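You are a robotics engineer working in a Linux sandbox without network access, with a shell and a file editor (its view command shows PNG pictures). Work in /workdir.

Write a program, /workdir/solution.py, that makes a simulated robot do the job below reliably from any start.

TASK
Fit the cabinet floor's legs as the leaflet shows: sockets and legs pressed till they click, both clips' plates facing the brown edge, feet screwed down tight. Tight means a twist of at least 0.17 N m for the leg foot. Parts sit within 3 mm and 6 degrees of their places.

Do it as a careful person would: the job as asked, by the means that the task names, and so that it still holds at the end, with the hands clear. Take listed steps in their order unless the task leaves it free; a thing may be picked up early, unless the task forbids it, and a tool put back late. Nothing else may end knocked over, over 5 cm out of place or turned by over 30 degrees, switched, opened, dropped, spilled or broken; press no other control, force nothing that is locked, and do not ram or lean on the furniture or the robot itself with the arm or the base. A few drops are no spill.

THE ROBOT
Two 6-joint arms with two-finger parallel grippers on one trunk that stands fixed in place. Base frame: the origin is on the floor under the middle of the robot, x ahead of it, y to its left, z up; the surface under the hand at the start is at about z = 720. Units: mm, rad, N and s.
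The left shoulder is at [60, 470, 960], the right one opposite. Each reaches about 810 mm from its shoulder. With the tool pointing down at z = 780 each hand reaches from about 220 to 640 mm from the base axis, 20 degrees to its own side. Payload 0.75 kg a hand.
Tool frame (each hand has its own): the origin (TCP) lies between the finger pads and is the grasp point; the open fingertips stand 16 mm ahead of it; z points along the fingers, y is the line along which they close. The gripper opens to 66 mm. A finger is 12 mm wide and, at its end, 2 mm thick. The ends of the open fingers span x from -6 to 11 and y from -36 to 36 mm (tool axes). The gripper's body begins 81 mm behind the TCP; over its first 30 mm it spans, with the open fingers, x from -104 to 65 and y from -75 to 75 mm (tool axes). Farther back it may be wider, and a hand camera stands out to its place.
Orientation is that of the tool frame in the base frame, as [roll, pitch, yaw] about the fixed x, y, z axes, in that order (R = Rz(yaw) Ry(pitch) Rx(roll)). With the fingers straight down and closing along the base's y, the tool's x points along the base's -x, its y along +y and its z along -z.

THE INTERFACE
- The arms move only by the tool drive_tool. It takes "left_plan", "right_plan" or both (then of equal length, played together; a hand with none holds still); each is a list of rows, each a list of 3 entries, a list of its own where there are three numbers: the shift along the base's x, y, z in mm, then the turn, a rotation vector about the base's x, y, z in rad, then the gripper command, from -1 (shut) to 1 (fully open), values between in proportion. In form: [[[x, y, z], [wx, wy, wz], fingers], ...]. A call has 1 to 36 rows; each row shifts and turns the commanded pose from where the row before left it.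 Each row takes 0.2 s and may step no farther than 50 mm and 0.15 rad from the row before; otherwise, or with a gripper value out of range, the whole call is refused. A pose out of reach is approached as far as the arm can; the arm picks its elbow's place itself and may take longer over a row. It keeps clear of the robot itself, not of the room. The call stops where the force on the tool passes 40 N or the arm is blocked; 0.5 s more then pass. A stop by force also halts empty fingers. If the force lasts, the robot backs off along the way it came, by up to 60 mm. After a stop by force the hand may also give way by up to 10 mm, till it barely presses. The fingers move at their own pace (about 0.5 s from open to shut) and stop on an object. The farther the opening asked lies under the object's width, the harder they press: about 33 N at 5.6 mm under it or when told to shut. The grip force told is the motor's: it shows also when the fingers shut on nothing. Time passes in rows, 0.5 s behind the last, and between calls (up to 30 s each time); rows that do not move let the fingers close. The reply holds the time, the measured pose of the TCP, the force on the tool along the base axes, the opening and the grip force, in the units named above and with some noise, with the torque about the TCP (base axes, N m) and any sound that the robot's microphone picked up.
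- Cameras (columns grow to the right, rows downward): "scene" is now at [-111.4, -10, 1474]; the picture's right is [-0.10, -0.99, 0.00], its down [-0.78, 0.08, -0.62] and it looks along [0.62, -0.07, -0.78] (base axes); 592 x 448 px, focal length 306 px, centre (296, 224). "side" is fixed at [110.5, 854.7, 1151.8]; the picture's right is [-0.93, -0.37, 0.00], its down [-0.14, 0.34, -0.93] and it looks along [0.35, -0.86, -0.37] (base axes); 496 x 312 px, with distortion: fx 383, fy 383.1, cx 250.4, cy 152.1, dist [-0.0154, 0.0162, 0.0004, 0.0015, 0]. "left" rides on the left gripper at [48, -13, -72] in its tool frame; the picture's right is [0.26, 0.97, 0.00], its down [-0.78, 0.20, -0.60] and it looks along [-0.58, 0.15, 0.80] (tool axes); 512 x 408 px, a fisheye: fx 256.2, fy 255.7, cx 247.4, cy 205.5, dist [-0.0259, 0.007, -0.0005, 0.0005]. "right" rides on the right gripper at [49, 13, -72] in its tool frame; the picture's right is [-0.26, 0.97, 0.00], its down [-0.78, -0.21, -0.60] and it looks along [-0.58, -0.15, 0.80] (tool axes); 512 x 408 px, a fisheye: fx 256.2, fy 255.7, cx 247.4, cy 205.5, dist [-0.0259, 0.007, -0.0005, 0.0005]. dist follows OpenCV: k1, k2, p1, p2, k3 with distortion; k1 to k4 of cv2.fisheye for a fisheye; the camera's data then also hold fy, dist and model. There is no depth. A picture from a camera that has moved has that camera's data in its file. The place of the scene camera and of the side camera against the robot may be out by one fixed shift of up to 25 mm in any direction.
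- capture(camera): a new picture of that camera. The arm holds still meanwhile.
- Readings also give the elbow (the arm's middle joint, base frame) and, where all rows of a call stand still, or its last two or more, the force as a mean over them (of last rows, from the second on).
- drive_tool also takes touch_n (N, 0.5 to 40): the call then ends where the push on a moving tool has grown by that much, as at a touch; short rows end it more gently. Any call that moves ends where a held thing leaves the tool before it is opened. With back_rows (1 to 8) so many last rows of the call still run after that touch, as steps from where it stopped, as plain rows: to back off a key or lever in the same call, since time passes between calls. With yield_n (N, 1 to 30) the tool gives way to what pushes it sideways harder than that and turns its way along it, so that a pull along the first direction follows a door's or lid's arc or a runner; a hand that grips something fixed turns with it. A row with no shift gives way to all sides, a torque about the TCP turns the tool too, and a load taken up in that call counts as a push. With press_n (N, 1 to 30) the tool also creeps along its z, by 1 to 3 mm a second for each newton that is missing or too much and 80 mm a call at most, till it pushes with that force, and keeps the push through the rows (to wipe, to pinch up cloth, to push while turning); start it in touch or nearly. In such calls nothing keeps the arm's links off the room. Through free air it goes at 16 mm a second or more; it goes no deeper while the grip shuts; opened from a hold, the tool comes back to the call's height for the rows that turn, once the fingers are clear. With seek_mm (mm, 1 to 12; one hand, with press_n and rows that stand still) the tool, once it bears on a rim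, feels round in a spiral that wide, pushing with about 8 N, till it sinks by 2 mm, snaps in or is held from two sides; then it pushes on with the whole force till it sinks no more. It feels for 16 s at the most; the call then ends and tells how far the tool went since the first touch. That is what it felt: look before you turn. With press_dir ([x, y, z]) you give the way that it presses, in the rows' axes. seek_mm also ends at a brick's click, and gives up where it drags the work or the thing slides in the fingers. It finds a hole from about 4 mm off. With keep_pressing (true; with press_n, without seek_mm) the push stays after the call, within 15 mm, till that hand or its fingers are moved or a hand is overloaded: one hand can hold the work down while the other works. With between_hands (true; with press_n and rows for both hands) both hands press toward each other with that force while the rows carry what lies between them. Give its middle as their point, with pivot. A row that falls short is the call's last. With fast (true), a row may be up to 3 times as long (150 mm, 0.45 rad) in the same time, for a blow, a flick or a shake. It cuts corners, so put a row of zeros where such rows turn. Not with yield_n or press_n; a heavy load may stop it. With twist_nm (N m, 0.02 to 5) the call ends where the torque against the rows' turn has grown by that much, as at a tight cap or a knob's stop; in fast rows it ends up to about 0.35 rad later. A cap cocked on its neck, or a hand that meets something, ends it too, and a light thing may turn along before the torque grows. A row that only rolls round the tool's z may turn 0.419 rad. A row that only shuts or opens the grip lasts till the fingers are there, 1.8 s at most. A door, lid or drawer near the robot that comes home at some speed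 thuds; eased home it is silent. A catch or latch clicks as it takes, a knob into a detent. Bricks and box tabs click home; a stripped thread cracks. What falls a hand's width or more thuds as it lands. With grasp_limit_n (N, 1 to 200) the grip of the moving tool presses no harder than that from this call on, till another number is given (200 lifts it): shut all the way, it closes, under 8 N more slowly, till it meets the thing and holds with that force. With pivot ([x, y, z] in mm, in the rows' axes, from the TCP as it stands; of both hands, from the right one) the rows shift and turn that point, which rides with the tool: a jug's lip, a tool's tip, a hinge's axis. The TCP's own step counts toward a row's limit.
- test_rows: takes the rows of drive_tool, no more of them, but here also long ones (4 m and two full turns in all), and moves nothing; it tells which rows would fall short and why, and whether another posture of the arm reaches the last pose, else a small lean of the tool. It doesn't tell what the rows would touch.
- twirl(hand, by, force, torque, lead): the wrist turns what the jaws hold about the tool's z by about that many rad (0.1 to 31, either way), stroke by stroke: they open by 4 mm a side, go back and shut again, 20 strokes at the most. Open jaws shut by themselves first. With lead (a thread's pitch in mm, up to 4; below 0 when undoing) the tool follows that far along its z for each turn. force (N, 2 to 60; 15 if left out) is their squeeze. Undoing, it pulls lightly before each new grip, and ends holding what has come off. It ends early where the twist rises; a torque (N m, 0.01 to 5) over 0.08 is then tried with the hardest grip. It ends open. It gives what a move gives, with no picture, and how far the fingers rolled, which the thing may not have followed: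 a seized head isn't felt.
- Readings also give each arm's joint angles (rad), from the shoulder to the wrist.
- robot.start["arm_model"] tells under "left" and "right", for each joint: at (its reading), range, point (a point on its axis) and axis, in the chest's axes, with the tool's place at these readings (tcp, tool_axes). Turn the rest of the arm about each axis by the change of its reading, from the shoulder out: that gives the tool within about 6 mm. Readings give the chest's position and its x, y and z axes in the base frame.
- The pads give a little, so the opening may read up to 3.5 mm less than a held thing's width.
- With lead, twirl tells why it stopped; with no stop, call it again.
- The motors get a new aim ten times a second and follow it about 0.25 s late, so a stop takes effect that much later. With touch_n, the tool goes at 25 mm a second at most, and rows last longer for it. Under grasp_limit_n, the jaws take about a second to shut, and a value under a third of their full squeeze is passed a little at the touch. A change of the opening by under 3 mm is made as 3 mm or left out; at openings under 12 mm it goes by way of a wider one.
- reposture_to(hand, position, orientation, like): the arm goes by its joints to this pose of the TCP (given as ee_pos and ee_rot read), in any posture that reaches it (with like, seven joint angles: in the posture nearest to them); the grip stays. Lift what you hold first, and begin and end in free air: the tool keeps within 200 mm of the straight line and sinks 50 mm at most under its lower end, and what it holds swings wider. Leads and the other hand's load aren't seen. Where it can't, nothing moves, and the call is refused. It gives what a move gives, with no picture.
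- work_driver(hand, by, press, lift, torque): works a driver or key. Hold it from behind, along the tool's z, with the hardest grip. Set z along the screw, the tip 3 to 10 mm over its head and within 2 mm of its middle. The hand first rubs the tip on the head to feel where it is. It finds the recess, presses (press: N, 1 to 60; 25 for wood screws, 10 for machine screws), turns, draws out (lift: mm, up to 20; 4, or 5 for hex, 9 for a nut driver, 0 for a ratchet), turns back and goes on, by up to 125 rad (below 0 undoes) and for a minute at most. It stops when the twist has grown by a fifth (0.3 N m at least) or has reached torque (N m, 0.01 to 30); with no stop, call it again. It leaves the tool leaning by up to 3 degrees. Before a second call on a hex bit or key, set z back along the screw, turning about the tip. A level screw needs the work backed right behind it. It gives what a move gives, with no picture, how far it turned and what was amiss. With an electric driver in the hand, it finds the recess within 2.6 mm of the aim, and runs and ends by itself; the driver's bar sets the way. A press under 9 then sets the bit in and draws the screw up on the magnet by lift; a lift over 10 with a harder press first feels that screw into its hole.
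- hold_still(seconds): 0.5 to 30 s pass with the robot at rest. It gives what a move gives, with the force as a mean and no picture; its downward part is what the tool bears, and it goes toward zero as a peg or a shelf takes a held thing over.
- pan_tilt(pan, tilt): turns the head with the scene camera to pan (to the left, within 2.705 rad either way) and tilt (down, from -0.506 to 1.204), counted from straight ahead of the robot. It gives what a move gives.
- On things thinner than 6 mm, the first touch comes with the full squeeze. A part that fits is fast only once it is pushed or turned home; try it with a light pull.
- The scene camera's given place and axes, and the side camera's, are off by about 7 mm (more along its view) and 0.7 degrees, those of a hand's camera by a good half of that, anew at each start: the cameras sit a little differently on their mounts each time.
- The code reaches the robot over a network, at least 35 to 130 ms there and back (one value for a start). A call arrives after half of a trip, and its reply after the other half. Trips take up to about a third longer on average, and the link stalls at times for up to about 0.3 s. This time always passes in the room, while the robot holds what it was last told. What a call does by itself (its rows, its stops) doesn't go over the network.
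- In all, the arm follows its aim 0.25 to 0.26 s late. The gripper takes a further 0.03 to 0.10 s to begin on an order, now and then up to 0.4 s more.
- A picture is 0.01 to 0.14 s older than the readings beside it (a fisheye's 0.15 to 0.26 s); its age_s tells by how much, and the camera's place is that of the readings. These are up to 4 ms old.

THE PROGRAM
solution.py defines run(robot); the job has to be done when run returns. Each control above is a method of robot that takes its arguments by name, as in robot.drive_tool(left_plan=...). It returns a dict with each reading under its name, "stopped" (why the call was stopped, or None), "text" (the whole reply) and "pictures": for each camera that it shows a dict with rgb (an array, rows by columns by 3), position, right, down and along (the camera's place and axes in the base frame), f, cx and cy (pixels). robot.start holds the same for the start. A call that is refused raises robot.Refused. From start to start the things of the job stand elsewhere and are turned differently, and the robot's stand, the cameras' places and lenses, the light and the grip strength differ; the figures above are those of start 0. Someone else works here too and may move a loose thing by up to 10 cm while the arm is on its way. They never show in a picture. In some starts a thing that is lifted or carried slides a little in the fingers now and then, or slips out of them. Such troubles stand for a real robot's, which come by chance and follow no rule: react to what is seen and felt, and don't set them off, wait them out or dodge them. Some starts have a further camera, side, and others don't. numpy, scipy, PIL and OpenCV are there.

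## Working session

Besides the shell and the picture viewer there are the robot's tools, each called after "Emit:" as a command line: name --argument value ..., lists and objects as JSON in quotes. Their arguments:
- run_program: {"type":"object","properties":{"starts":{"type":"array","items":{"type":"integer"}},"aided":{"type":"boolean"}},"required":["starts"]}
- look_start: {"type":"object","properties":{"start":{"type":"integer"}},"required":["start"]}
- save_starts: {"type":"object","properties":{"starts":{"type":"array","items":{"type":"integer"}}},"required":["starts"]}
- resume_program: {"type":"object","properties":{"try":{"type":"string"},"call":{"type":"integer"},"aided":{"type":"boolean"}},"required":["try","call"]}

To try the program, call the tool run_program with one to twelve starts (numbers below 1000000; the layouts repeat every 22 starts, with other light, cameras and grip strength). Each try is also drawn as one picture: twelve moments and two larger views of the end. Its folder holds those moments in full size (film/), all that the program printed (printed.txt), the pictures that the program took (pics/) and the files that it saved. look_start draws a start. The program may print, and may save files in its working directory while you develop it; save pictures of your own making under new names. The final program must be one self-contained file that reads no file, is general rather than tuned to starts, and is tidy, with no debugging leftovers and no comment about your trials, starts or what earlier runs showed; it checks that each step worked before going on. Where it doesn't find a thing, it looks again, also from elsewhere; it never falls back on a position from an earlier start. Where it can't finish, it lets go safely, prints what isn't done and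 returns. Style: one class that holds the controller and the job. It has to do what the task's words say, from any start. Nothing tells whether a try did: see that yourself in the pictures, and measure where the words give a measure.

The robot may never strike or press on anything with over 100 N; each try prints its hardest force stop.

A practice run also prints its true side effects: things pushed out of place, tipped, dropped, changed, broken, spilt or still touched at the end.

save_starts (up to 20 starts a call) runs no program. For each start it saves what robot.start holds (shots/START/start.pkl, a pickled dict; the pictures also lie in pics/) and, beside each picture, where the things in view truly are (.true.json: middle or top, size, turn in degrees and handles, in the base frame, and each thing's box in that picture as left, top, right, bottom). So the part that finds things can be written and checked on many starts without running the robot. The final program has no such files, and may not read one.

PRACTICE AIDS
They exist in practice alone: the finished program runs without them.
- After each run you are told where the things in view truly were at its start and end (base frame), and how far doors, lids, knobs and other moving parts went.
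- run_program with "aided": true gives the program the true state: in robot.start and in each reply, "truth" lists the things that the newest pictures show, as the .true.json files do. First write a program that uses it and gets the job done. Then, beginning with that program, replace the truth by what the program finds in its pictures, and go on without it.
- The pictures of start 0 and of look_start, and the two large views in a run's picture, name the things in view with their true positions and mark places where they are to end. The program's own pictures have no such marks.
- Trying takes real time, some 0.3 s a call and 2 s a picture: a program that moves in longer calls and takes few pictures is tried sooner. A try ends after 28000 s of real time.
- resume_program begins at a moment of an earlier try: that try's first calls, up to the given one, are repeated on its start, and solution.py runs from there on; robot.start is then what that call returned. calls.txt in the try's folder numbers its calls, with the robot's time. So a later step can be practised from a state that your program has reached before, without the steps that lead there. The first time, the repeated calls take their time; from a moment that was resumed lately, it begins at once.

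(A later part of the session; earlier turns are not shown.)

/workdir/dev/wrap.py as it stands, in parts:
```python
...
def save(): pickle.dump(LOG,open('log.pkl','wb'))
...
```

Emit:
run_program --starts '[101,102,103,104,105,106,107,108,109,110,111,112]' --aided false

```text
start 101: the program ran to its end; ended at 2211 s after 923 calls; force stops 0; side effects: none; picture: runs/031_start101/film.png
truly, at the start (base frame, mm): toe-kick clip middle [282.0, 250.0, 734.0], turned 76.0 degrees; toe-kick clip middle [640.0, -183.0, 734.0], turned 19.0 degrees; leg socket middle [640.0, 367.0, 738.0], turned 61.0 degrees; cabinet leg middle [595.0, 439.0, 748.0], turned 76.0 degrees; leg foot middle [280.0, 382.0, 737.0], turned -109.0 degrees; leg socket middle [298.0, -324.0, 743.0], turned 24.0 degrees; cabinet leg middle [600.0, -389.0, 736.0], turned -152.0 degrees; leg foot middle [428.0, -271.0, 747.0], turned 57.0 degrees; leg socket middle [448.0, 431.0, 749.0], turned -100.0 degrees; cabinet leg middle [398.0, 574.0, 736.0], turned 46.0 degrees; leg foot middle [610.0, 568.0, 735.0], turned -93.0 degrees; leg socket middle [297.0, -226.0, 743.0], turned -16.0 degrees; cabinet leg middle [442.0, -170.0, 748.0], turned -91.0 degrees; leg foot middle [570.0, -207.0, 747.0], turned 70.0 degrees; cabinet floor middle [460.0, 90.0, 741.0], turned -90.0 degrees; cabinet legs kit board middle [460.0, 90.0, 734.0], turned -90.0 degrees
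truly, at the end (base frame, mm): toe-kick clip middle [387.0, -53.0, 781.0], turned -88.0 degrees; toe-kick clip middle [378.0, 227.0, 782.0], turned -89.0 degrees; leg socket middle [384.0, 227.0, 757.0], turned 92.0 degrees; cabinet leg middle [384.0, 227.0, 793.0], turned -129.0 degrees; leg foot middle [384.0, 227.0, 831.0], turned -37.0 degrees; leg socket middle [393.0, -53.0, 756.0], turned -88.0 degrees; cabinet leg middle [393.0, -53.0, 793.0], turned -73.0 degrees; leg foot middle [393.0, -53.0, 831.0], turned -87.0 degrees; leg socket middle [520.0, 232.0, 756.0], turned 92.0 degrees; cabinet leg middle [520.0, 232.0, 793.0], turned -163.0 degrees; leg foot middle [520.0, 232.0, 831.0], turned 44.0 degrees; leg socket middle [529.0, -49.0, 756.0], turned -88.0 degrees; cabinet leg middle [529.0, -49.0, 793.0], turned -179.0 degrees; leg foot middle [529.0, -49.0, 831.0], turned -62.0 degrees
All parts are fitted.

start 102: the program ran to its end; ended at 2338 s after 960 calls; force stops 0; side effects: none; picture: runs/031_start102/film.png
truly, at the start (base frame, mm): toe-kick clip middle [299.0, 359.0, 740.0], turned -46.0 degrees; toe-kick clip middle [453.0, -209.0, 739.0], turned -136.0 degrees; leg socket middle [375.0, 295.0, 751.0], turned -90.0 degrees; cabinet leg middle [520.0, 539.0, 736.0], turned 47.0 degrees; leg foot middle [691.0, 344.0, 735.0], turned -93.0 degrees; leg socket middle [304.0, -247.0, 743.0], turned 14.0 degrees; cabinet leg middle [537.0, -296.0, 748.0], turned 99.0 degrees; leg foot middle [408.0, -366.0, 748.0], turned 0.0 degrees; leg socket middle [308.0, 508.0, 737.0], turned 16.0 degrees; cabinet leg middle [402.0, 408.0, 748.0], turned -178.0 degrees; leg foot middle [407.0, 513.0, 735.0], turned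 -175.0 degrees; leg socket middle [440.0, -287.0, 749.0], turned -82.0 degrees; cabinet leg middle [533.0, -439.0, 736.0], turned -22.0 degrees; leg foot middle [333.0, -432.0, 735.0], turned -63.0 degrees; cabinet floor middle [460.0, 40.0, 741.0], turned -90.0 degrees; cabinet legs kit board middle [460.0, 40.0, 734.0], turned -90.0 degrees
truly, at the end (base frame, mm): toe-kick clip middle [377.0, 181.0, 782.0], turned -88.0 degrees; toe-kick clip middle [381.0, -99.0, 781.0], turned -89.0 degrees; leg socket middle [519.0, 184.0, 756.0], turned -89.0 degrees; cabinet leg middle [519.0, 184.0, 793.0], turned 95.0 degrees; leg foot middle [383.0, 182.0, 831.0], turned 81.0 degrees; leg socket middle [524.0, -97.0, 756.0], turned -89.0 degrees; cabinet leg middle [524.0, -97.0, 793.0], turned -89.0 degrees; leg foot middle [388.0, -99.0, 831.0], turned 151.0 degrees; leg socket middle [383.0, 182.0, 757.0], turned 91.0 degrees; cabinet leg middle [383.0, 182.0, 793.0], turned 74.0 degrees; leg foot middle [519.0, 184.0, 831.0], turned -37.0 degrees; leg socket middle [388.0, -99.0, 756.0], turned -89.0 degrees; cabinet leg middle [388.0, -99.0, 793.0], turned -69.0 degrees; leg foot middle [524.0, -97.0, 831.0], turned -92.0 degrees
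All parts are fitted.

start 103: the program ran to its end; ended at 2252 s after 927 calls; force stops 0; side effects: none; picture: runs/031_start103/film.png
truly, at the start (base frame, mm): toe-kick clip middle [568.0, 371.0, 739.0], turned -177.0 degrees; toe-kick clip middle [388.0, -285.0, 739.0], turned -119.0 degrees; leg socket middle [305.0, 339.0, 749.0], turned 71.0 degrees; cabinet leg middle [618.0, 453.0, 748.0], turned -16.0 degrees; leg foot middle [299.0, 503.0, 735.0], turned 78.0 degrees; leg socket middle [375.0, -215.0, 751.0], turned -90.0 degrees; cabinet leg middle [608.0, -224.0, 748.0], turned -2.0 degrees; leg foot middle [592.0, -450.0, 735.0], turned 37.0 degrees; leg socket middle [545.0, 295.0, 751.0], turned -90.0 degrees; cabinet leg middle [581.0, 513.0, 736.0], turned -17.0 degrees; leg foot middle [409.0, 492.0, 735.0], turned 58.0 degrees; leg socket middle [510.0, -323.0, 749.0], turned -56.0 degrees; cabinet leg middle [389.0, -479.0, 736.0], turned 122.0 degrees; leg foot middle [497.0, -440.0, 735.0], turned -9.0 degrees; cabinet floor middle [460.0, 40.0, 741.0], turned -90.0 degrees; cabinet legs kit board middle [460.0, 40.0, 734.0], turned -90.0 degrees
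truly, at the end (base frame, mm): toe-kick clip middle [380.0, 181.0, 781.0], turned -88.0 degrees; toe-kick clip middle [387.0, -99.0, 781.0], turned -90.0 degrees; leg socket middle [522.0, 185.0, 757.0], turned 91.0 degrees; cabinet leg middle [386.0, 181.0, 793.0], turned 172.0 degrees; leg foot middle [386.0, 181.0, 831.0], turned -8.0 degrees; leg socket middle [394.0, -99.0, 756.0], turned 91.0 degrees; cabinet leg middle [394.0, -99.0, 793.0], turned 151.0 degrees; leg foot middle [530.0, -96.0, 831.0], turned -169.0 degrees; leg socket middle [386.0, 181.0, 756.0], turned 91.0 degrees; cabinet leg middle [522.0, 185.0, 793.0], turned -176.0 degrees; leg foot middle [522.0, 185.0, 831.0], turned 120.0 degrees; leg socket middle [530.0, -96.0, 756.0], turned -89.0 degrees; cabinet leg middle [530.0, -96.0, 793.0], turned 15.0 degrees; leg foot middle [394.0, -99.0, 831.0], turned 158.0 degrees
All parts are fitted.

start 104: the program ran to its end; ended at 2333 s after 940 calls; force stops 0; side effects: none; picture: runs/031_start104/film.png
truly, at the start (base frame, mm): toe-kick clip middle [553.0, 330.0, 739.0], turned -134.0 degrees; toe-kick clip middle [339.0, -145.0, 735.0], turned -170.0 degrees; leg socket middle [425.0, 295.0, 751.0], turned -90.0 degrees; cabinet leg middle [356.0, 415.0, 748.0], turned -172.0 degrees; leg foot middle [420.0, 493.0, 735.0], turned 66.0 degrees; leg socket middle [506.0, -204.0, 749.0], turned 16.0 degrees; cabinet leg middle [494.0, -274.0, 748.0], turned 17.0 degrees; leg foot middle [337.0, -323.0, 735.0], turned 104.0 degrees; leg socket middle [682.0, 404.0, 742.0], turned 69.0 degrees; cabinet leg middle [589.0, 503.0, 736.0], turned 169.0 degrees; leg foot middle [657.0, 499.0, 735.0], turned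 62.0 degrees; leg socket middle [697.0, -278.0, 737.0], turned 133.0 degrees; cabinet leg middle [362.0, -254.0, 748.0], turned 135.0 degrees; leg foot middle [632.0, -383.0, 747.0], turned 28.0 degrees; cabinet floor middle [510.0, 40.0, 741.0], turned -90.0 degrees; cabinet legs kit board middle [510.0, 40.0, 734.0], turned -90.0 degrees
truly, at the end (base frame, mm): toe-kick clip middle [435.0, 181.0, 782.0], turned -90.0 degrees; toe-kick clip middle [436.0, -99.0, 781.0], turned -90.0 degrees; leg socket middle [579.0, 181.0, 756.0], turned 90.0 degrees; cabinet leg middle [579.0, 181.0, 793.0], turned 121.0 degrees; leg foot middle [442.0, 182.0, 831.0], turned -110.0 degrees; leg socket middle [579.0, -100.0, 756.0], turned -90.0 degrees; cabinet leg middle [443.0, -99.0, 793.0], turned -79.0 degrees; leg foot middle [443.0, -99.0, 831.0], turned 105.0 degrees; leg socket middle [442.0, 181.0, 757.0], turned 90.0 degrees; cabinet leg middle [442.0, 181.0, 793.0], turned 53.0 degrees; leg foot middle [579.0, 181.0, 831.0], turned 168.0 degrees; leg socket middle [443.0, -99.0, 756.0], turned 90.0 degrees; cabinet leg middle [579.0, -100.0, 793.0], turned 176.0 degrees; leg foot middle [579.0, -100.0, 831.0], turned -87.0 degrees
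All parts are fitted.

start 105: the program ran to its end; ended at 2198 s after 906 calls; force stops 0; side effects: none; picture: runs/031_start105/film.png
truly, at the start (base frame, mm): toe-kick clip middle [485.0, 275.0, 739.0], turned 28.0 degrees; toe-kick clip middle [532.0, -541.0, 727.0], turned 46.0 degrees; leg socket middle [358.0, 277.0, 749.0], turned 117.0 degrees; cabinet leg middle [438.0, 413.0, 742.0], turned 90.0 degrees; leg foot middle [689.0, 277.0, 735.0], turned 113.0 degrees; leg socket middle [381.0, -542.0, 737.0], turned 68.0 degrees; cabinet leg middle [346.0, -255.0, 748.0], turned -178.0 degrees; leg foot middle [355.0, -328.0, 747.0], turned -84.0 degrees; leg socket middle [595.0, 195.0, 751.0], turned -90.0 degrees; cabinet leg middle [386.0, 403.0, 743.0], turned 90.0 degrees; leg foot middle [609.0, 300.0, 747.0], turned 54.0 degrees; leg socket middle [525.0, -399.0, 749.0], turned 121.0 degrees; cabinet leg middle [646.0, -375.0, 748.0], turned 86.0 degrees; leg foot middle [649.0, -449.0, 747.0], turned 109.0 degrees; cabinet floor middle [510.0, -60.0, 741.0], turned -90.0 degrees; cabinet legs kit board middle [510.0, -60.0, 734.0], turned -90.0 degrees
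truly, at the end (base frame, mm): toe-kick clip middle [439.0, 81.0, 782.0], turned -90.0 degrees; toe-kick clip middle [440.0, -199.0, 781.0], turned -88.0 degrees; leg socket middle [445.0, 81.0, 757.0], turned 90.0 degrees; cabinet leg middle [445.0, 82.0, 793.0], turned 59.0 degrees; leg foot middle [445.0, 82.0, 831.0], turned -168.0 degrees; leg socket middle [446.0, -199.0, 756.0], turned -90.0 degrees; cabinet leg middle [582.0, -199.0, 793.0], turned -105.0 degrees; leg foot middle [582.0, -199.0, 831.0], turned -144.0 degrees; leg socket middle [581.0, 82.0, 756.0], turned -90.0 degrees; cabinet leg middle [581.0, 82.0, 793.0], turned -178.0 degrees; leg foot middle [581.0, 82.0, 831.0], turned -111.0 degrees; leg socket middle [582.0, -199.0, 756.0], turned 90.0 degrees; cabinet leg middle [446.0, -199.0, 793.0], turned -60.0 degrees; leg foot middle [446.0, -199.0, 831.0], turned 34.0 degrees
All parts are fitted.

start 106: the program ran to its end; ended at 2459 s after 997 calls; force stops 0; side effects: none; picture: runs/031_start106/film.png
truly, at the start (base frame, mm): toe-kick clip middle [642.0, 323.0, 739.0], turned -21.0 degrees; toe-kick clip middle [337.0, -432.0, 735.0], turned 158.0 degrees; leg socket middle [338.0, 263.0, 742.0], turned -26.0 degrees; cabinet leg middle [459.0, 312.0, 748.0], turned 95.0 degrees; leg foot middle [473.0, 419.0, 747.0], turned 151.0 degrees; leg socket middle [466.0, -373.0, 749.0], turned -10.0 degrees; cabinet leg middle [399.0, -351.0, 748.0], turned -178.0 degrees; leg foot middle [543.0, -498.0, 735.0], turned -65.0 degrees; leg socket middle [357.0, 430.0, 739.0], turned 22.0 degrees; cabinet leg middle [585.0, 300.0, 748.0], turned -60.0 degrees; leg foot middle [657.0, 407.0, 747.0],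 turned -2.0 degrees; leg socket middle [671.0, -437.0, 743.0], turned 160.0 degrees; cabinet leg middle [318.0, -275.0, 739.0], turned 179.0 degrees; leg foot middle [425.0, -498.0, 735.0], turned 75.0 degrees; cabinet floor middle [510.0, -10.0, 741.0], turned -90.0 degrees; cabinet legs kit board middle [510.0, -10.0, 734.0], turned -90.0 degrees
truly, at the end (base frame, mm): toe-kick clip middle [426.0, 127.0, 781.0], turned -94.0 degrees; toe-kick clip middle [411.0, -154.0, 781.0], turned -93.0 degrees; leg socket middle [569.0, 119.0, 756.0], turned 87.0 degrees; cabinet leg middle [418.0, -154.0, 793.0], turned -92.0 degrees; leg foot middle [569.0, 119.0, 831.0], turned -122.0 degrees; leg socket middle [553.0, -161.0, 756.0], turned -93.0 degrees; cabinet leg middle [553.0, -161.0, 793.0], turned -123.0 degrees; leg foot middle [553.0, -161.0, 831.0], turned 38.0 degrees; leg socket middle [433.0, 126.0, 756.0], turned -93.0 degrees; cabinet leg middle [569.0, 119.0, 793.0], turned 86.0 degrees; leg foot middle [433.0, 126.0, 831.0], turned -140.0 degrees; leg socket middle [418.0, -154.0, 756.0], turned -93.0 degrees; cabinet leg middle [433.0, 126.0, 793.0], turned -112.0 degrees; leg foot middle [418.0, -154.0, 831.0], turned -32.0 degrees
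All parts are fitted.

start 107: the program ran to its end; ended at 2400 s after 992 calls; force stops 0; side effects: none; picture: runs/031_start107/film.png
truly, at the start (base frame, mm): toe-kick clip middle [336.0, 367.0, 735.0], turned 124.0 degrees; toe-kick clip middle [663.0, -238.0, 739.0], turned 47.0 degrees; leg socket middle [681.0, 434.0, 742.0], turned -49.0 degrees; cabinet leg middle [397.0, 449.0, 748.0], turned -68.0 degrees; leg foot middle [515.0, 562.0, 735.0], turned 118.0 degrees; leg socket middle [339.0, 59.0, 738.0], turned -80.0 degrees; cabinet leg middle [618.0, -399.0, 736.0], turned 16.0 degrees; leg foot middle [362.0, -346.0, 747.0], turned -40.0 degrees; leg socket middle [474.0, 396.0, 749.0], turned 85.0 degrees; cabinet leg middle [378.0, 552.0, 743.0], turned 90.0 degrees; leg foot middle [605.0, 551.0, 735.0], turned -91.0 degrees; leg socket middle [547.0, -152.0, 750.0], turned 171.0 degrees; cabinet leg middle [453.0, -396.0, 736.0], turned -139.0 degrees; leg foot middle [430.0, -239.0, 747.0], turned 126.0 degrees; cabinet floor middle [510.0, 90.0, 741.0], turned -90.0 degrees; cabinet legs kit board middle [510.0, 90.0, 734.0], turned -90.0 degrees
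truly, at the end (base frame, mm): toe-kick clip middle [435.0, -50.0, 781.0], turned -90.0 degrees; toe-kick clip middle [432.0, 229.0, 781.0], turned -90.0 degrees; leg socket middle [439.0, 229.0, 756.0], turned 91.0 degrees; cabinet leg middle [441.0, -51.0, 793.0], turned -87.0 degrees; leg foot middle [439.0, 229.0, 831.0], turned -46.0 degrees; leg socket middle [577.0, -50.0, 756.0], turned -89.0 degrees; cabinet leg middle [439.0, 229.0, 793.0], turned -134.0 degrees; leg foot middle [577.0, -50.0, 831.0], turned 35.0 degrees; leg socket middle [575.0, 230.0, 756.0], turned 91.0 degrees; cabinet leg middle [575.0, 230.0, 793.0], turned -149.0 degrees; leg foot middle [575.0, 230.0, 831.0], turned 1.0 degrees; leg socket middle [441.0, -51.0, 756.0], turned -89.0 degrees; cabinet leg middle [577.0, -50.0, 793.0], turned -104.0 degrees; leg foot middle [441.0, -51.0, 831.0], turned 39.0 degrees
All parts are fitted.

start 108: the program ran to its end; ended at 2640 s after 1080 calls; force stops 0; side effects: none; picture: runs/031_start108/film.png
truly, at the start (base frame, mm): toe-kick clip middle [496.0, 268.0, 739.0], turned 10.0 degrees; toe-kick clip middle [493.0, -287.0, 739.0], turned 120.0 degrees; leg socket middle [335.0, 270.0, 738.0], turned 97.0 degrees; cabinet leg middle [403.0, 351.0, 748.0], turned -176.0 degrees; leg foot middle [451.0, 478.0, 747.0], turned -4.0 degrees; leg socket middle [425.0, -215.0, 751.0], turned -90.0 degrees; cabinet leg middle [350.0, 7.0, 748.0], turned 177.0 degrees; leg foot middle [468.0, -384.0, 747.0], turned -26.0 degrees; leg socket middle [542.0, 377.0, 749.0], turned -120.0 degrees; cabinet leg middle [655.0, 440.0, 748.0], turned 76.0 degrees; leg foot middle [535.0, 535.0, 735.0], turned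 -54.0 degrees; leg socket middle [629.0, -259.0, 750.0], turned -59.0 degrees; cabinet leg middle [494.0, -191.0, 748.0], turned 26.0 degrees; leg foot middle [657.0, -477.0, 735.0], turned -113.0 degrees; cabinet floor middle [510.0, 40.0, 741.0], turned -90.0 degrees; cabinet legs kit board middle [510.0, 40.0, 734.0], turned -90.0 degrees
truly, at the end (base frame, mm): toe-kick clip middle [435.0, 182.0, 782.0], turned -89.0 degrees; toe-kick clip middle [435.0, -98.0, 781.0], turned -91.0 degrees; leg socket middle [577.0, 183.0, 757.0], turned -90.0 degrees; cabinet leg middle [442.0, -98.0, 793.0], turned -177.0 degrees; leg foot middle [442.0, -98.0, 831.0], turned 59.0 degrees; leg socket middle [578.0, -97.0, 756.0], turned 90.0 degrees; cabinet leg middle [578.0, -97.0, 793.0], turned -59.0 degrees; leg foot middle [578.0, -97.0, 831.0], turned -125.0 degrees; leg socket middle [442.0, -98.0, 756.0], turned 90.0 degrees; cabinet leg middle [577.0, 183.0, 793.0], turned 117.0 degrees; leg foot middle [577.0, 183.0, 831.0], turned -113.0 degrees; leg socket middle [441.0, 183.0, 757.0], turned -90.0 degrees; cabinet leg middle [441.0, 183.0, 793.0], turned -173.0 degrees; leg foot middle [441.0, 183.0, 831.0], turned -42.0 degrees
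All parts are fitted.

start 109: the program ran to its end; ended at 2599 s after 1040 calls; force stops 0; side effects: none; picture: runs/031_start109/film.png
truly, at the start (base frame, mm): toe-kick clip middle [486.0, 336.0, 739.0], turned -160.0 degrees; toe-kick clip middle [570.0, -302.0, 739.0], turned -115.0 degrees; leg socket middle [382.0, 293.0, 738.0], turned 116.0 degrees; cabinet leg middle [595.0, 537.0, 736.0], turned 35.0 degrees; leg foot middle [723.0, 503.0, 735.0], turned -72.0 degrees; leg socket middle [399.0, -320.0, 743.0], turned -153.0 degrees; cabinet leg middle [700.0, -280.0, 748.0], turned -95.0 degrees; leg foot middle [518.0, -379.0, 747.0], turned -123.0 degrees; leg socket middle [639.0, 394.0, 749.0], turned -43.0 degrees; cabinet leg middle [648.0, 506.0, 736.0], turned 171.0 degrees; leg foot middle [495.0, 476.0, 747.0], turned -134.0 degrees; leg socket middle [605.0, -210.0, 749.0], turned 114.0 degrees; cabinet leg middle [747.0, -461.0, 736.0], turned 119.0 degrees; leg foot middle [637.0, -422.0, 737.0], turned 124.0 degrees; cabinet floor middle [560.0, 40.0, 741.0], turned -90.0 degrees; cabinet legs kit board middle [560.0, 40.0, 734.0], turned -90.0 degrees
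truly, at the end (base frame, mm): toe-kick clip middle [487.0, 181.0, 781.0], turned -90.0 degrees; toe-kick clip middle [481.0, -99.0, 781.0], turned -88.0 degrees; leg socket middle [494.0, 181.0, 756.0], turned -91.0 degrees; cabinet leg middle [624.0, -102.0, 793.0], turned -115.0 degrees; leg foot middle [494.0, 181.0, 831.0], turned 125.0 degrees; leg socket middle [624.0, -102.0, 756.0], turned 89.0 degrees; cabinet leg middle [494.0, 181.0, 793.0], turned -159.0 degrees; leg foot middle [624.0, -102.0, 831.0], turned 146.0 degrees; leg socket middle [630.0, 179.0, 756.0], turned 89.0 degrees; cabinet leg middle [488.0, -99.0, 793.0], turned -91.0 degrees; leg foot middle [630.0, 179.0, 831.0], turned 140.0 degrees; leg socket middle [488.0, -99.0, 756.0], turned 89.0 degrees; cabinet leg middle [630.0, 179.0, 793.0], turned 1.0 degrees; leg foot middle [488.0, -99.0, 831.0], turned 86.0 degrees
All parts are fitted.

start 110: the program ran to its end; ended at 2316 s after 929 calls; force stops 0; side effects: none; picture: runs/031_start110/film.png
truly, at the start (base frame, mm): toe-kick clip middle [315.0, 182.0, 739.0], turned -64.0 degrees; toe-kick clip middle [267.0, -167.0, 727.0], turned 21.0 degrees; leg socket middle [612.0, 342.0, 749.0], turned 64.0 degrees; cabinet leg middle [340.0, 298.0, 748.0], turned -57.0 degrees; leg foot middle [378.0, 418.0, 735.0], turned -96.0 degrees; leg socket middle [288.0, -300.0, 743.0], turned 0.0 degrees; cabinet leg middle [413.0, -451.0, 748.0], turned 105.0 degrees; leg foot middle [634.0, -378.0, 735.0], turned 40.0 degrees; leg socket middle [472.0, 421.0, 737.0], turned 3.0 degrees; cabinet leg middle [466.0, 287.0, 748.0], turned 14.0 degrees; leg foot middle [590.0, 215.0, 747.0], turned 115.0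 degrees; leg socket middle [364.0, -547.0, 737.0], turned -56.0 degrees; cabinet leg middle [508.0, -601.0, 736.0], turned -139.0 degrees; leg foot middle [451.0, -306.0, 747.0], turned 155.0 degrees; cabinet floor middle [460.0, -60.0, 741.0], turned -90.0 degrees; cabinet legs kit board middle [460.0, -60.0, 734.0], turned -90.0 degrees
truly, at the end (base frame, mm): toe-kick clip middle [383.0, 81.0, 782.0], turned -89.0 degrees; toe-kick clip middle [383.0, -199.0, 781.0], turned -91.0 degrees; leg socket middle [526.0, 80.0, 756.0], turned 90.0 degrees; cabinet leg middle [390.0, 81.0, 793.0], turned 47.0 degrees; leg foot middle [390.0, 81.0, 831.0], turned 100.0 degrees; leg socket middle [389.0, -200.0, 756.0], turned 90.0 degrees; cabinet leg middle [389.0, -200.0, 793.0], turned 104.0 degrees; leg foot middle [389.0, -200.0, 831.0], turned 131.0 degrees; leg socket middle [390.0, 81.0, 757.0], turned -90.0 degrees; cabinet leg middle [526.0, 80.0, 793.0], turned 102.0 degrees; leg foot middle [526.0, 80.0, 831.0], turned -105.0 degrees; leg socket middle [525.0, -200.0, 756.0], turned 90.0 degrees; cabinet leg middle [525.0, -200.0, 793.0], turned -180.0 degrees; leg foot middle [525.0, -200.0, 831.0], turned 65.0 degrees
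All parts are fitted.

start 111: the program ran to its end; ended at 2209 s after 881 calls; force stops 0; side effects: none; picture: runs/031_start111/film.png
truly, at the start (base frame, mm): toe-kick clip middle [334.0, 497.0, 734.0], turned -122.0 degrees; toe-kick clip middle [427.0, -193.0, 739.0], turned 18.0 degrees; leg socket middle [330.0, 320.0, 750.0], turned -32.0 degrees; cabinet leg middle [562.0, 500.0, 743.0], turned 90.0 degrees; leg foot middle [420.0, 494.0, 735.0], turned 129.0 degrees; leg socket middle [465.0, -431.0, 737.0], turned -175.0 degrees; cabinet leg middle [538.0, -447.0, 736.0], turned -15.0 degrees; leg foot middle [341.0, -302.0, 747.0], turned -167.0 degrees; leg socket middle [497.0, 279.0, 749.0], turned 117.0 degrees; cabinet leg middle [308.0, 408.0, 748.0], turned -89.0 degrees; leg foot middle [388.0, 405.0, 747.0], turned 178.0 degrees; leg socket middle [531.0, -285.0, 749.0], turned 168.0 degrees; cabinet leg middle [292.0, -374.0, 746.0], turned -180.0 degrees; leg foot middle [425.0, -267.0, 747.0], turned -101.0 degrees; cabinet floor middle [460.0, 40.0, 741.0], turned -90.0 degrees; cabinet legs kit board middle [460.0, 40.0, 734.0], turned -90.0 degrees
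truly, at the end (base frame, mm): toe-kick clip middle [388.0, 180.0, 782.0], turned -90.0 degrees; toe-kick clip middle [386.0, -101.0, 781.0], turned -92.0 degrees; leg socket middle [530.0, 179.0, 756.0], turned -90.0 degrees; cabinet leg middle [394.0, 180.0, 793.0], turned 70.0 degrees; leg foot middle [530.0, 179.0, 831.0], turned 160.0 degrees; leg socket middle [392.0, -101.0, 756.0], turned 90.0 degrees; cabinet leg middle [392.0, -101.0, 793.0], turned -72.0 degrees; leg foot middle [392.0, -101.0, 831.0], turned -44.0 degrees; leg socket middle [394.0, 180.0, 757.0], turned -90.0 degrees; cabinet leg middle [530.0, 179.0, 793.0], turned 89.0 degrees; leg foot middle [394.0, 180.0, 831.0], turned -152.0 degrees; leg socket middle [528.0, -102.0, 756.0], turned 90.0 degrees; cabinet leg middle [528.0, -102.0, 793.0], turned 149.0 degrees; leg foot middle [528.0, -102.0, 831.0], turned 19.0 degrees
All parts are fitted.

start 112: the program ran to its end; ended at 2642 s after 1062 calls; force stops 0; side effects: none; picture: runs/031_start112/film.png
truly, at the start (base frame, mm): toe-kick clip middle [377.0, 473.0, 727.0], turned -44.0 degrees; toe-kick clip middle [692.0, -288.0, 734.0], turned -11.0 degrees; leg socket middle [496.0, 244.0, 749.0], turned 116.0 degrees; cabinet leg middle [501.0, 315.0, 748.0], turned 38.0 degrees; leg foot middle [353.0, 324.0, 747.0], turned -175.0 degrees; leg socket middle [365.0, -250.0, 749.0], turned 164.0 degrees; cabinet leg middle [465.0, -243.0, 748.0], turned 112.0 degrees; leg foot middle [349.0, -468.0, 735.0], turned -173.0 degrees; leg socket middle [377.0, 240.0, 749.0], turned 98.0 degrees; cabinet leg middle [647.0, 244.0, 748.0], turned -105.0 degrees; leg foot middle [576.0, 451.0, 737.0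], turned -158.0 degrees; leg socket middle [580.0, -262.0, 751.0], turned 149.0 degrees; cabinet leg middle [618.0, -499.0, 736.0], turned 7.0 degrees; leg foot middle [645.0, -412.0, 747.0], turned 130.0 degrees; cabinet floor middle [510.0, -10.0, 741.0], turned -90.0 degrees; cabinet legs kit board middle [510.0, -10.0, 734.0], turned -90.0 degrees
truly, at the end (base frame, mm): toe-kick clip middle [434.0, -149.0, 781.0], turned -91.0 degrees; toe-kick clip middle [437.0, 131.0, 781.0], turned -91.0 degrees; leg socket middle [579.0, 130.0, 756.0], turned 89.0 degrees; cabinet leg middle [440.0, -150.0, 793.0], turned 179.0 degrees; leg foot middle [443.0, 131.0, 831.0], turned -145.0 degrees; leg socket middle [440.0, -150.0, 756.0], turned 89.0 degrees; cabinet leg middle [576.0, -151.0, 793.0], turned -107.0 degrees; leg foot middle [440.0, -150.0, 831.0], turned 142.0 degrees; leg socket middle [443.0, 131.0, 756.0], turned -91.0 degrees; cabinet leg middle [443.0, 131.0, 793.0], turned 171.0 degrees; leg foot middle [579.0, 130.0, 831.0], turned -66.0 degrees; leg socket middle [576.0, -151.0, 757.0], turned 89.0 degrees; cabinet leg middle [579.0, 130.0, 793.0], turned 179.0 degrees; leg foot middle [576.0, -151.0, 831.0], turned -21.0 degrees
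All parts are fitted.
```

```bash
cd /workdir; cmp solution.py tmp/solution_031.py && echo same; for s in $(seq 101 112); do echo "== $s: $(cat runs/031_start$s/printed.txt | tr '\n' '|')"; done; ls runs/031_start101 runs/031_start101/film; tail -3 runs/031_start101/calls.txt
```

```text
same
== 101: All parts are fitted.|
== 102: All parts are fitted.|
== 103: All parts are fitted.|
== 104: All parts are fitted.|
== 105: All parts are fitted.|
== 106: All parts are fitted.|
== 107: All parts are fitted.|
== 108: All parts are fitted.|
== 109: All parts are fitted.|
== 110: All parts are fitted.|
== 111: All parts are fitted.|
== 112: All parts are fitted.|
runs/031_start101:
calls.txt
film
film.png
pics
printed.txt
solution.py

runs/031_start101/film:
00_0s.png
01_57s.png
02_123s.png
03_207s.png
04_330s.png
05_520s.png
06_812s.png
07_1002s.png
08_1236s.png
09_1521s.png
10_1876s.png
11_2211s.png
921 2205.2 s drive_tool
922 2205.2 s capture
923 2211.4 s drive_tool
```

View /workdir/runs/031_start106/film.png

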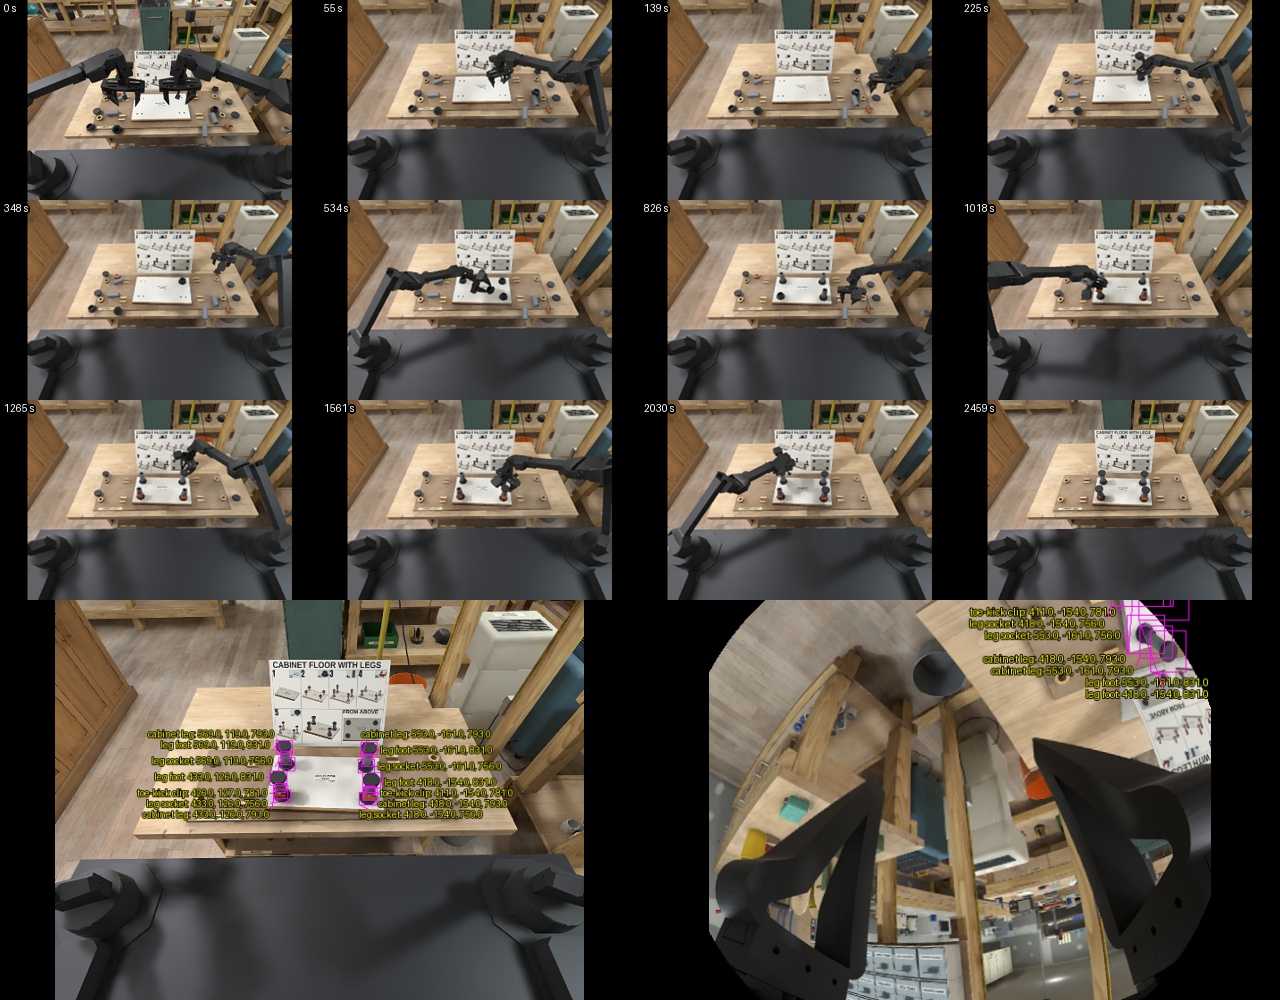

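```bash
cd /workdir; for r in 027 028 029 030; do for d in runs/${r}_start*; do n=$(grep -c "slipped" $d/printed.txt); [ $n -gt 0 ] && echo -n "${d##*/}:$n "; done; echo; done; grep -h "slipped" -B2 runs/030_start*/out.txt | cut -c1-220 | head -40
python3 -c "
from PIL import Image,ImageDraw
import glob
ims=[]
for s in range(101,113):
    im=Image.open(sorted(glob.glob(f'runs/031_start{s}/film/*.png'))[-1]).convert('RGB'); W,H=im.size
    im=im.crop((int(W*.22),int(H*.1),int(W*.8),int(H*.68))).resize((460,350),Image.LANCZOS); ImageDraw.Draw(im).text((4,4),str(s),fill=(255,255,0)); ims.append(im)
S=Image.new('RGB',(460*4,350*3))
for k,im in enumerate(ims): S.paste(im,((k%4)*460,(k//4)*350))
S.save('tmp/ends031.png'); print(W,H)"
```

```text
027_start58:1 027_start60:2 027_start64:1 
028_start69:1 028_start81:1 028_start84:1 028_start85:1 
029_start73:1 029_start74:1 029_start76:2 029_start80:1 029_start83:1 029_start86:2 
030_start100:1 030_start89:2 030_start90:2 030_start98:1 030_start99:1 
[300]   next 0.9s left cost 1.7 leg(10 237 -1 t92 h-133 q1.6 k3.0) lean 60 op 50 -> goal [ 68. 140.  43.] tilt 0 tool head -74 lean 60
[308]   settle 2.9 in 4 dF [ 1.3 -2.3 -3.6]
[310] SETBACK the leg slipped out of the fingers
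--
[143] == socket 2  real 479 held
[144]   hold 0.64 [ 0.26  0.01  0.4  -0.44 -0.36 -0.  ]
[145] SETBACK the socket slipped out of the fingers
--
[263] == leg 1  real 889 held
[263]   insert head -256 lean 70 strain 0.0
[264] SETBACK the leg slipped out of the fingers
--
[147]   pegs spin -0.9 doubt 1.4 True
[147]   insert head -7 lean 30 strain 0.0
[148] SETBACK the socket slipped out of the fingers
--
[438] == clip 0  real 1373 held
[438]   put right cost 0.5 held lean 40hi op 0 -> goal [-65.  40.   7.] tilt 0 tool head -165 lean 40
[439] SETBACK the clip slipped out of the fingers
--
[320] == leg 0  real 1073 
[320]   next 1.4s left cost 5.8 leg(186 339 -14 t89 h-79 q2.0 k0.9) lean 100 op 43 -> goal [-65.  40.  16.] tilt 90 tool head 60 lean 10
[326] SETBACK the leg slipped out of the fingers
--
[423] == foot 3  real 1209 held
[423]   insert head -45 lean 20 strain 0.0
[424] SETBACK the foot slipped out of the fingers
640 400
```

View /workdir/tmp/ends031.png

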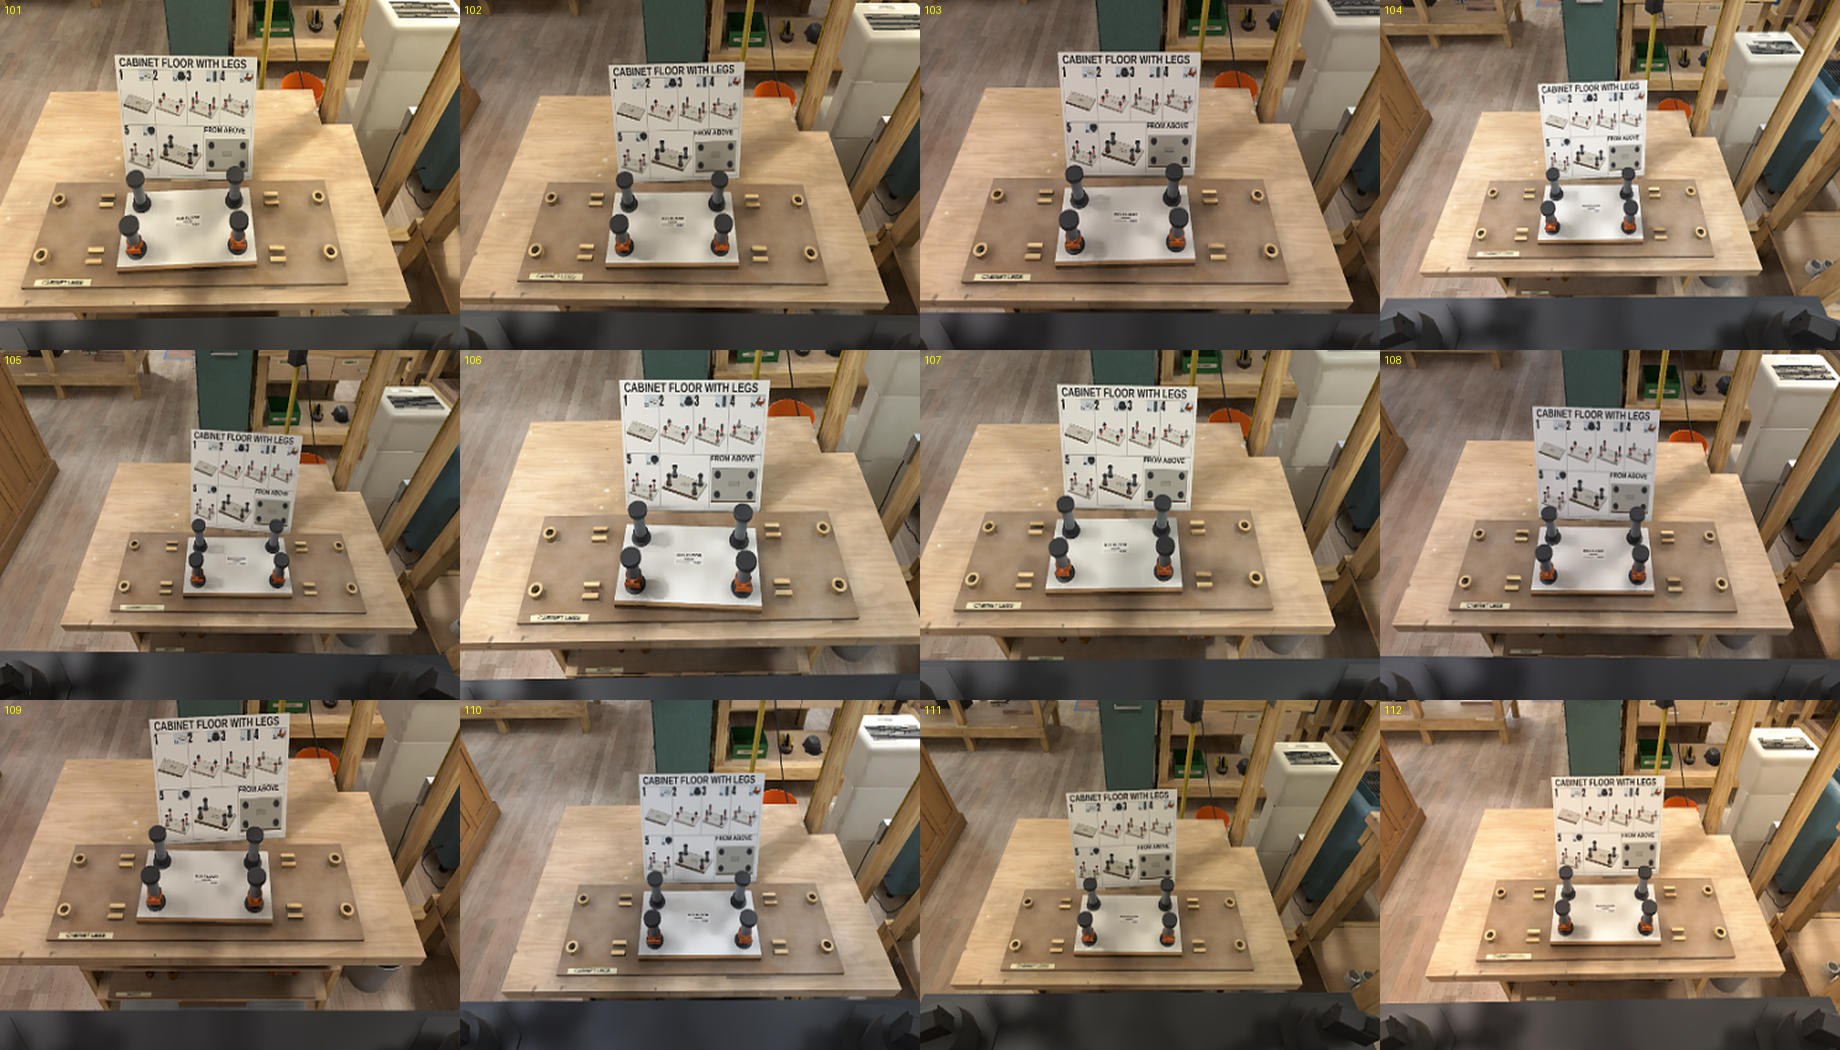

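```bash
cd /workdir; cmp solution.py tmp/solution_031.py && echo same
```

```text
same
```

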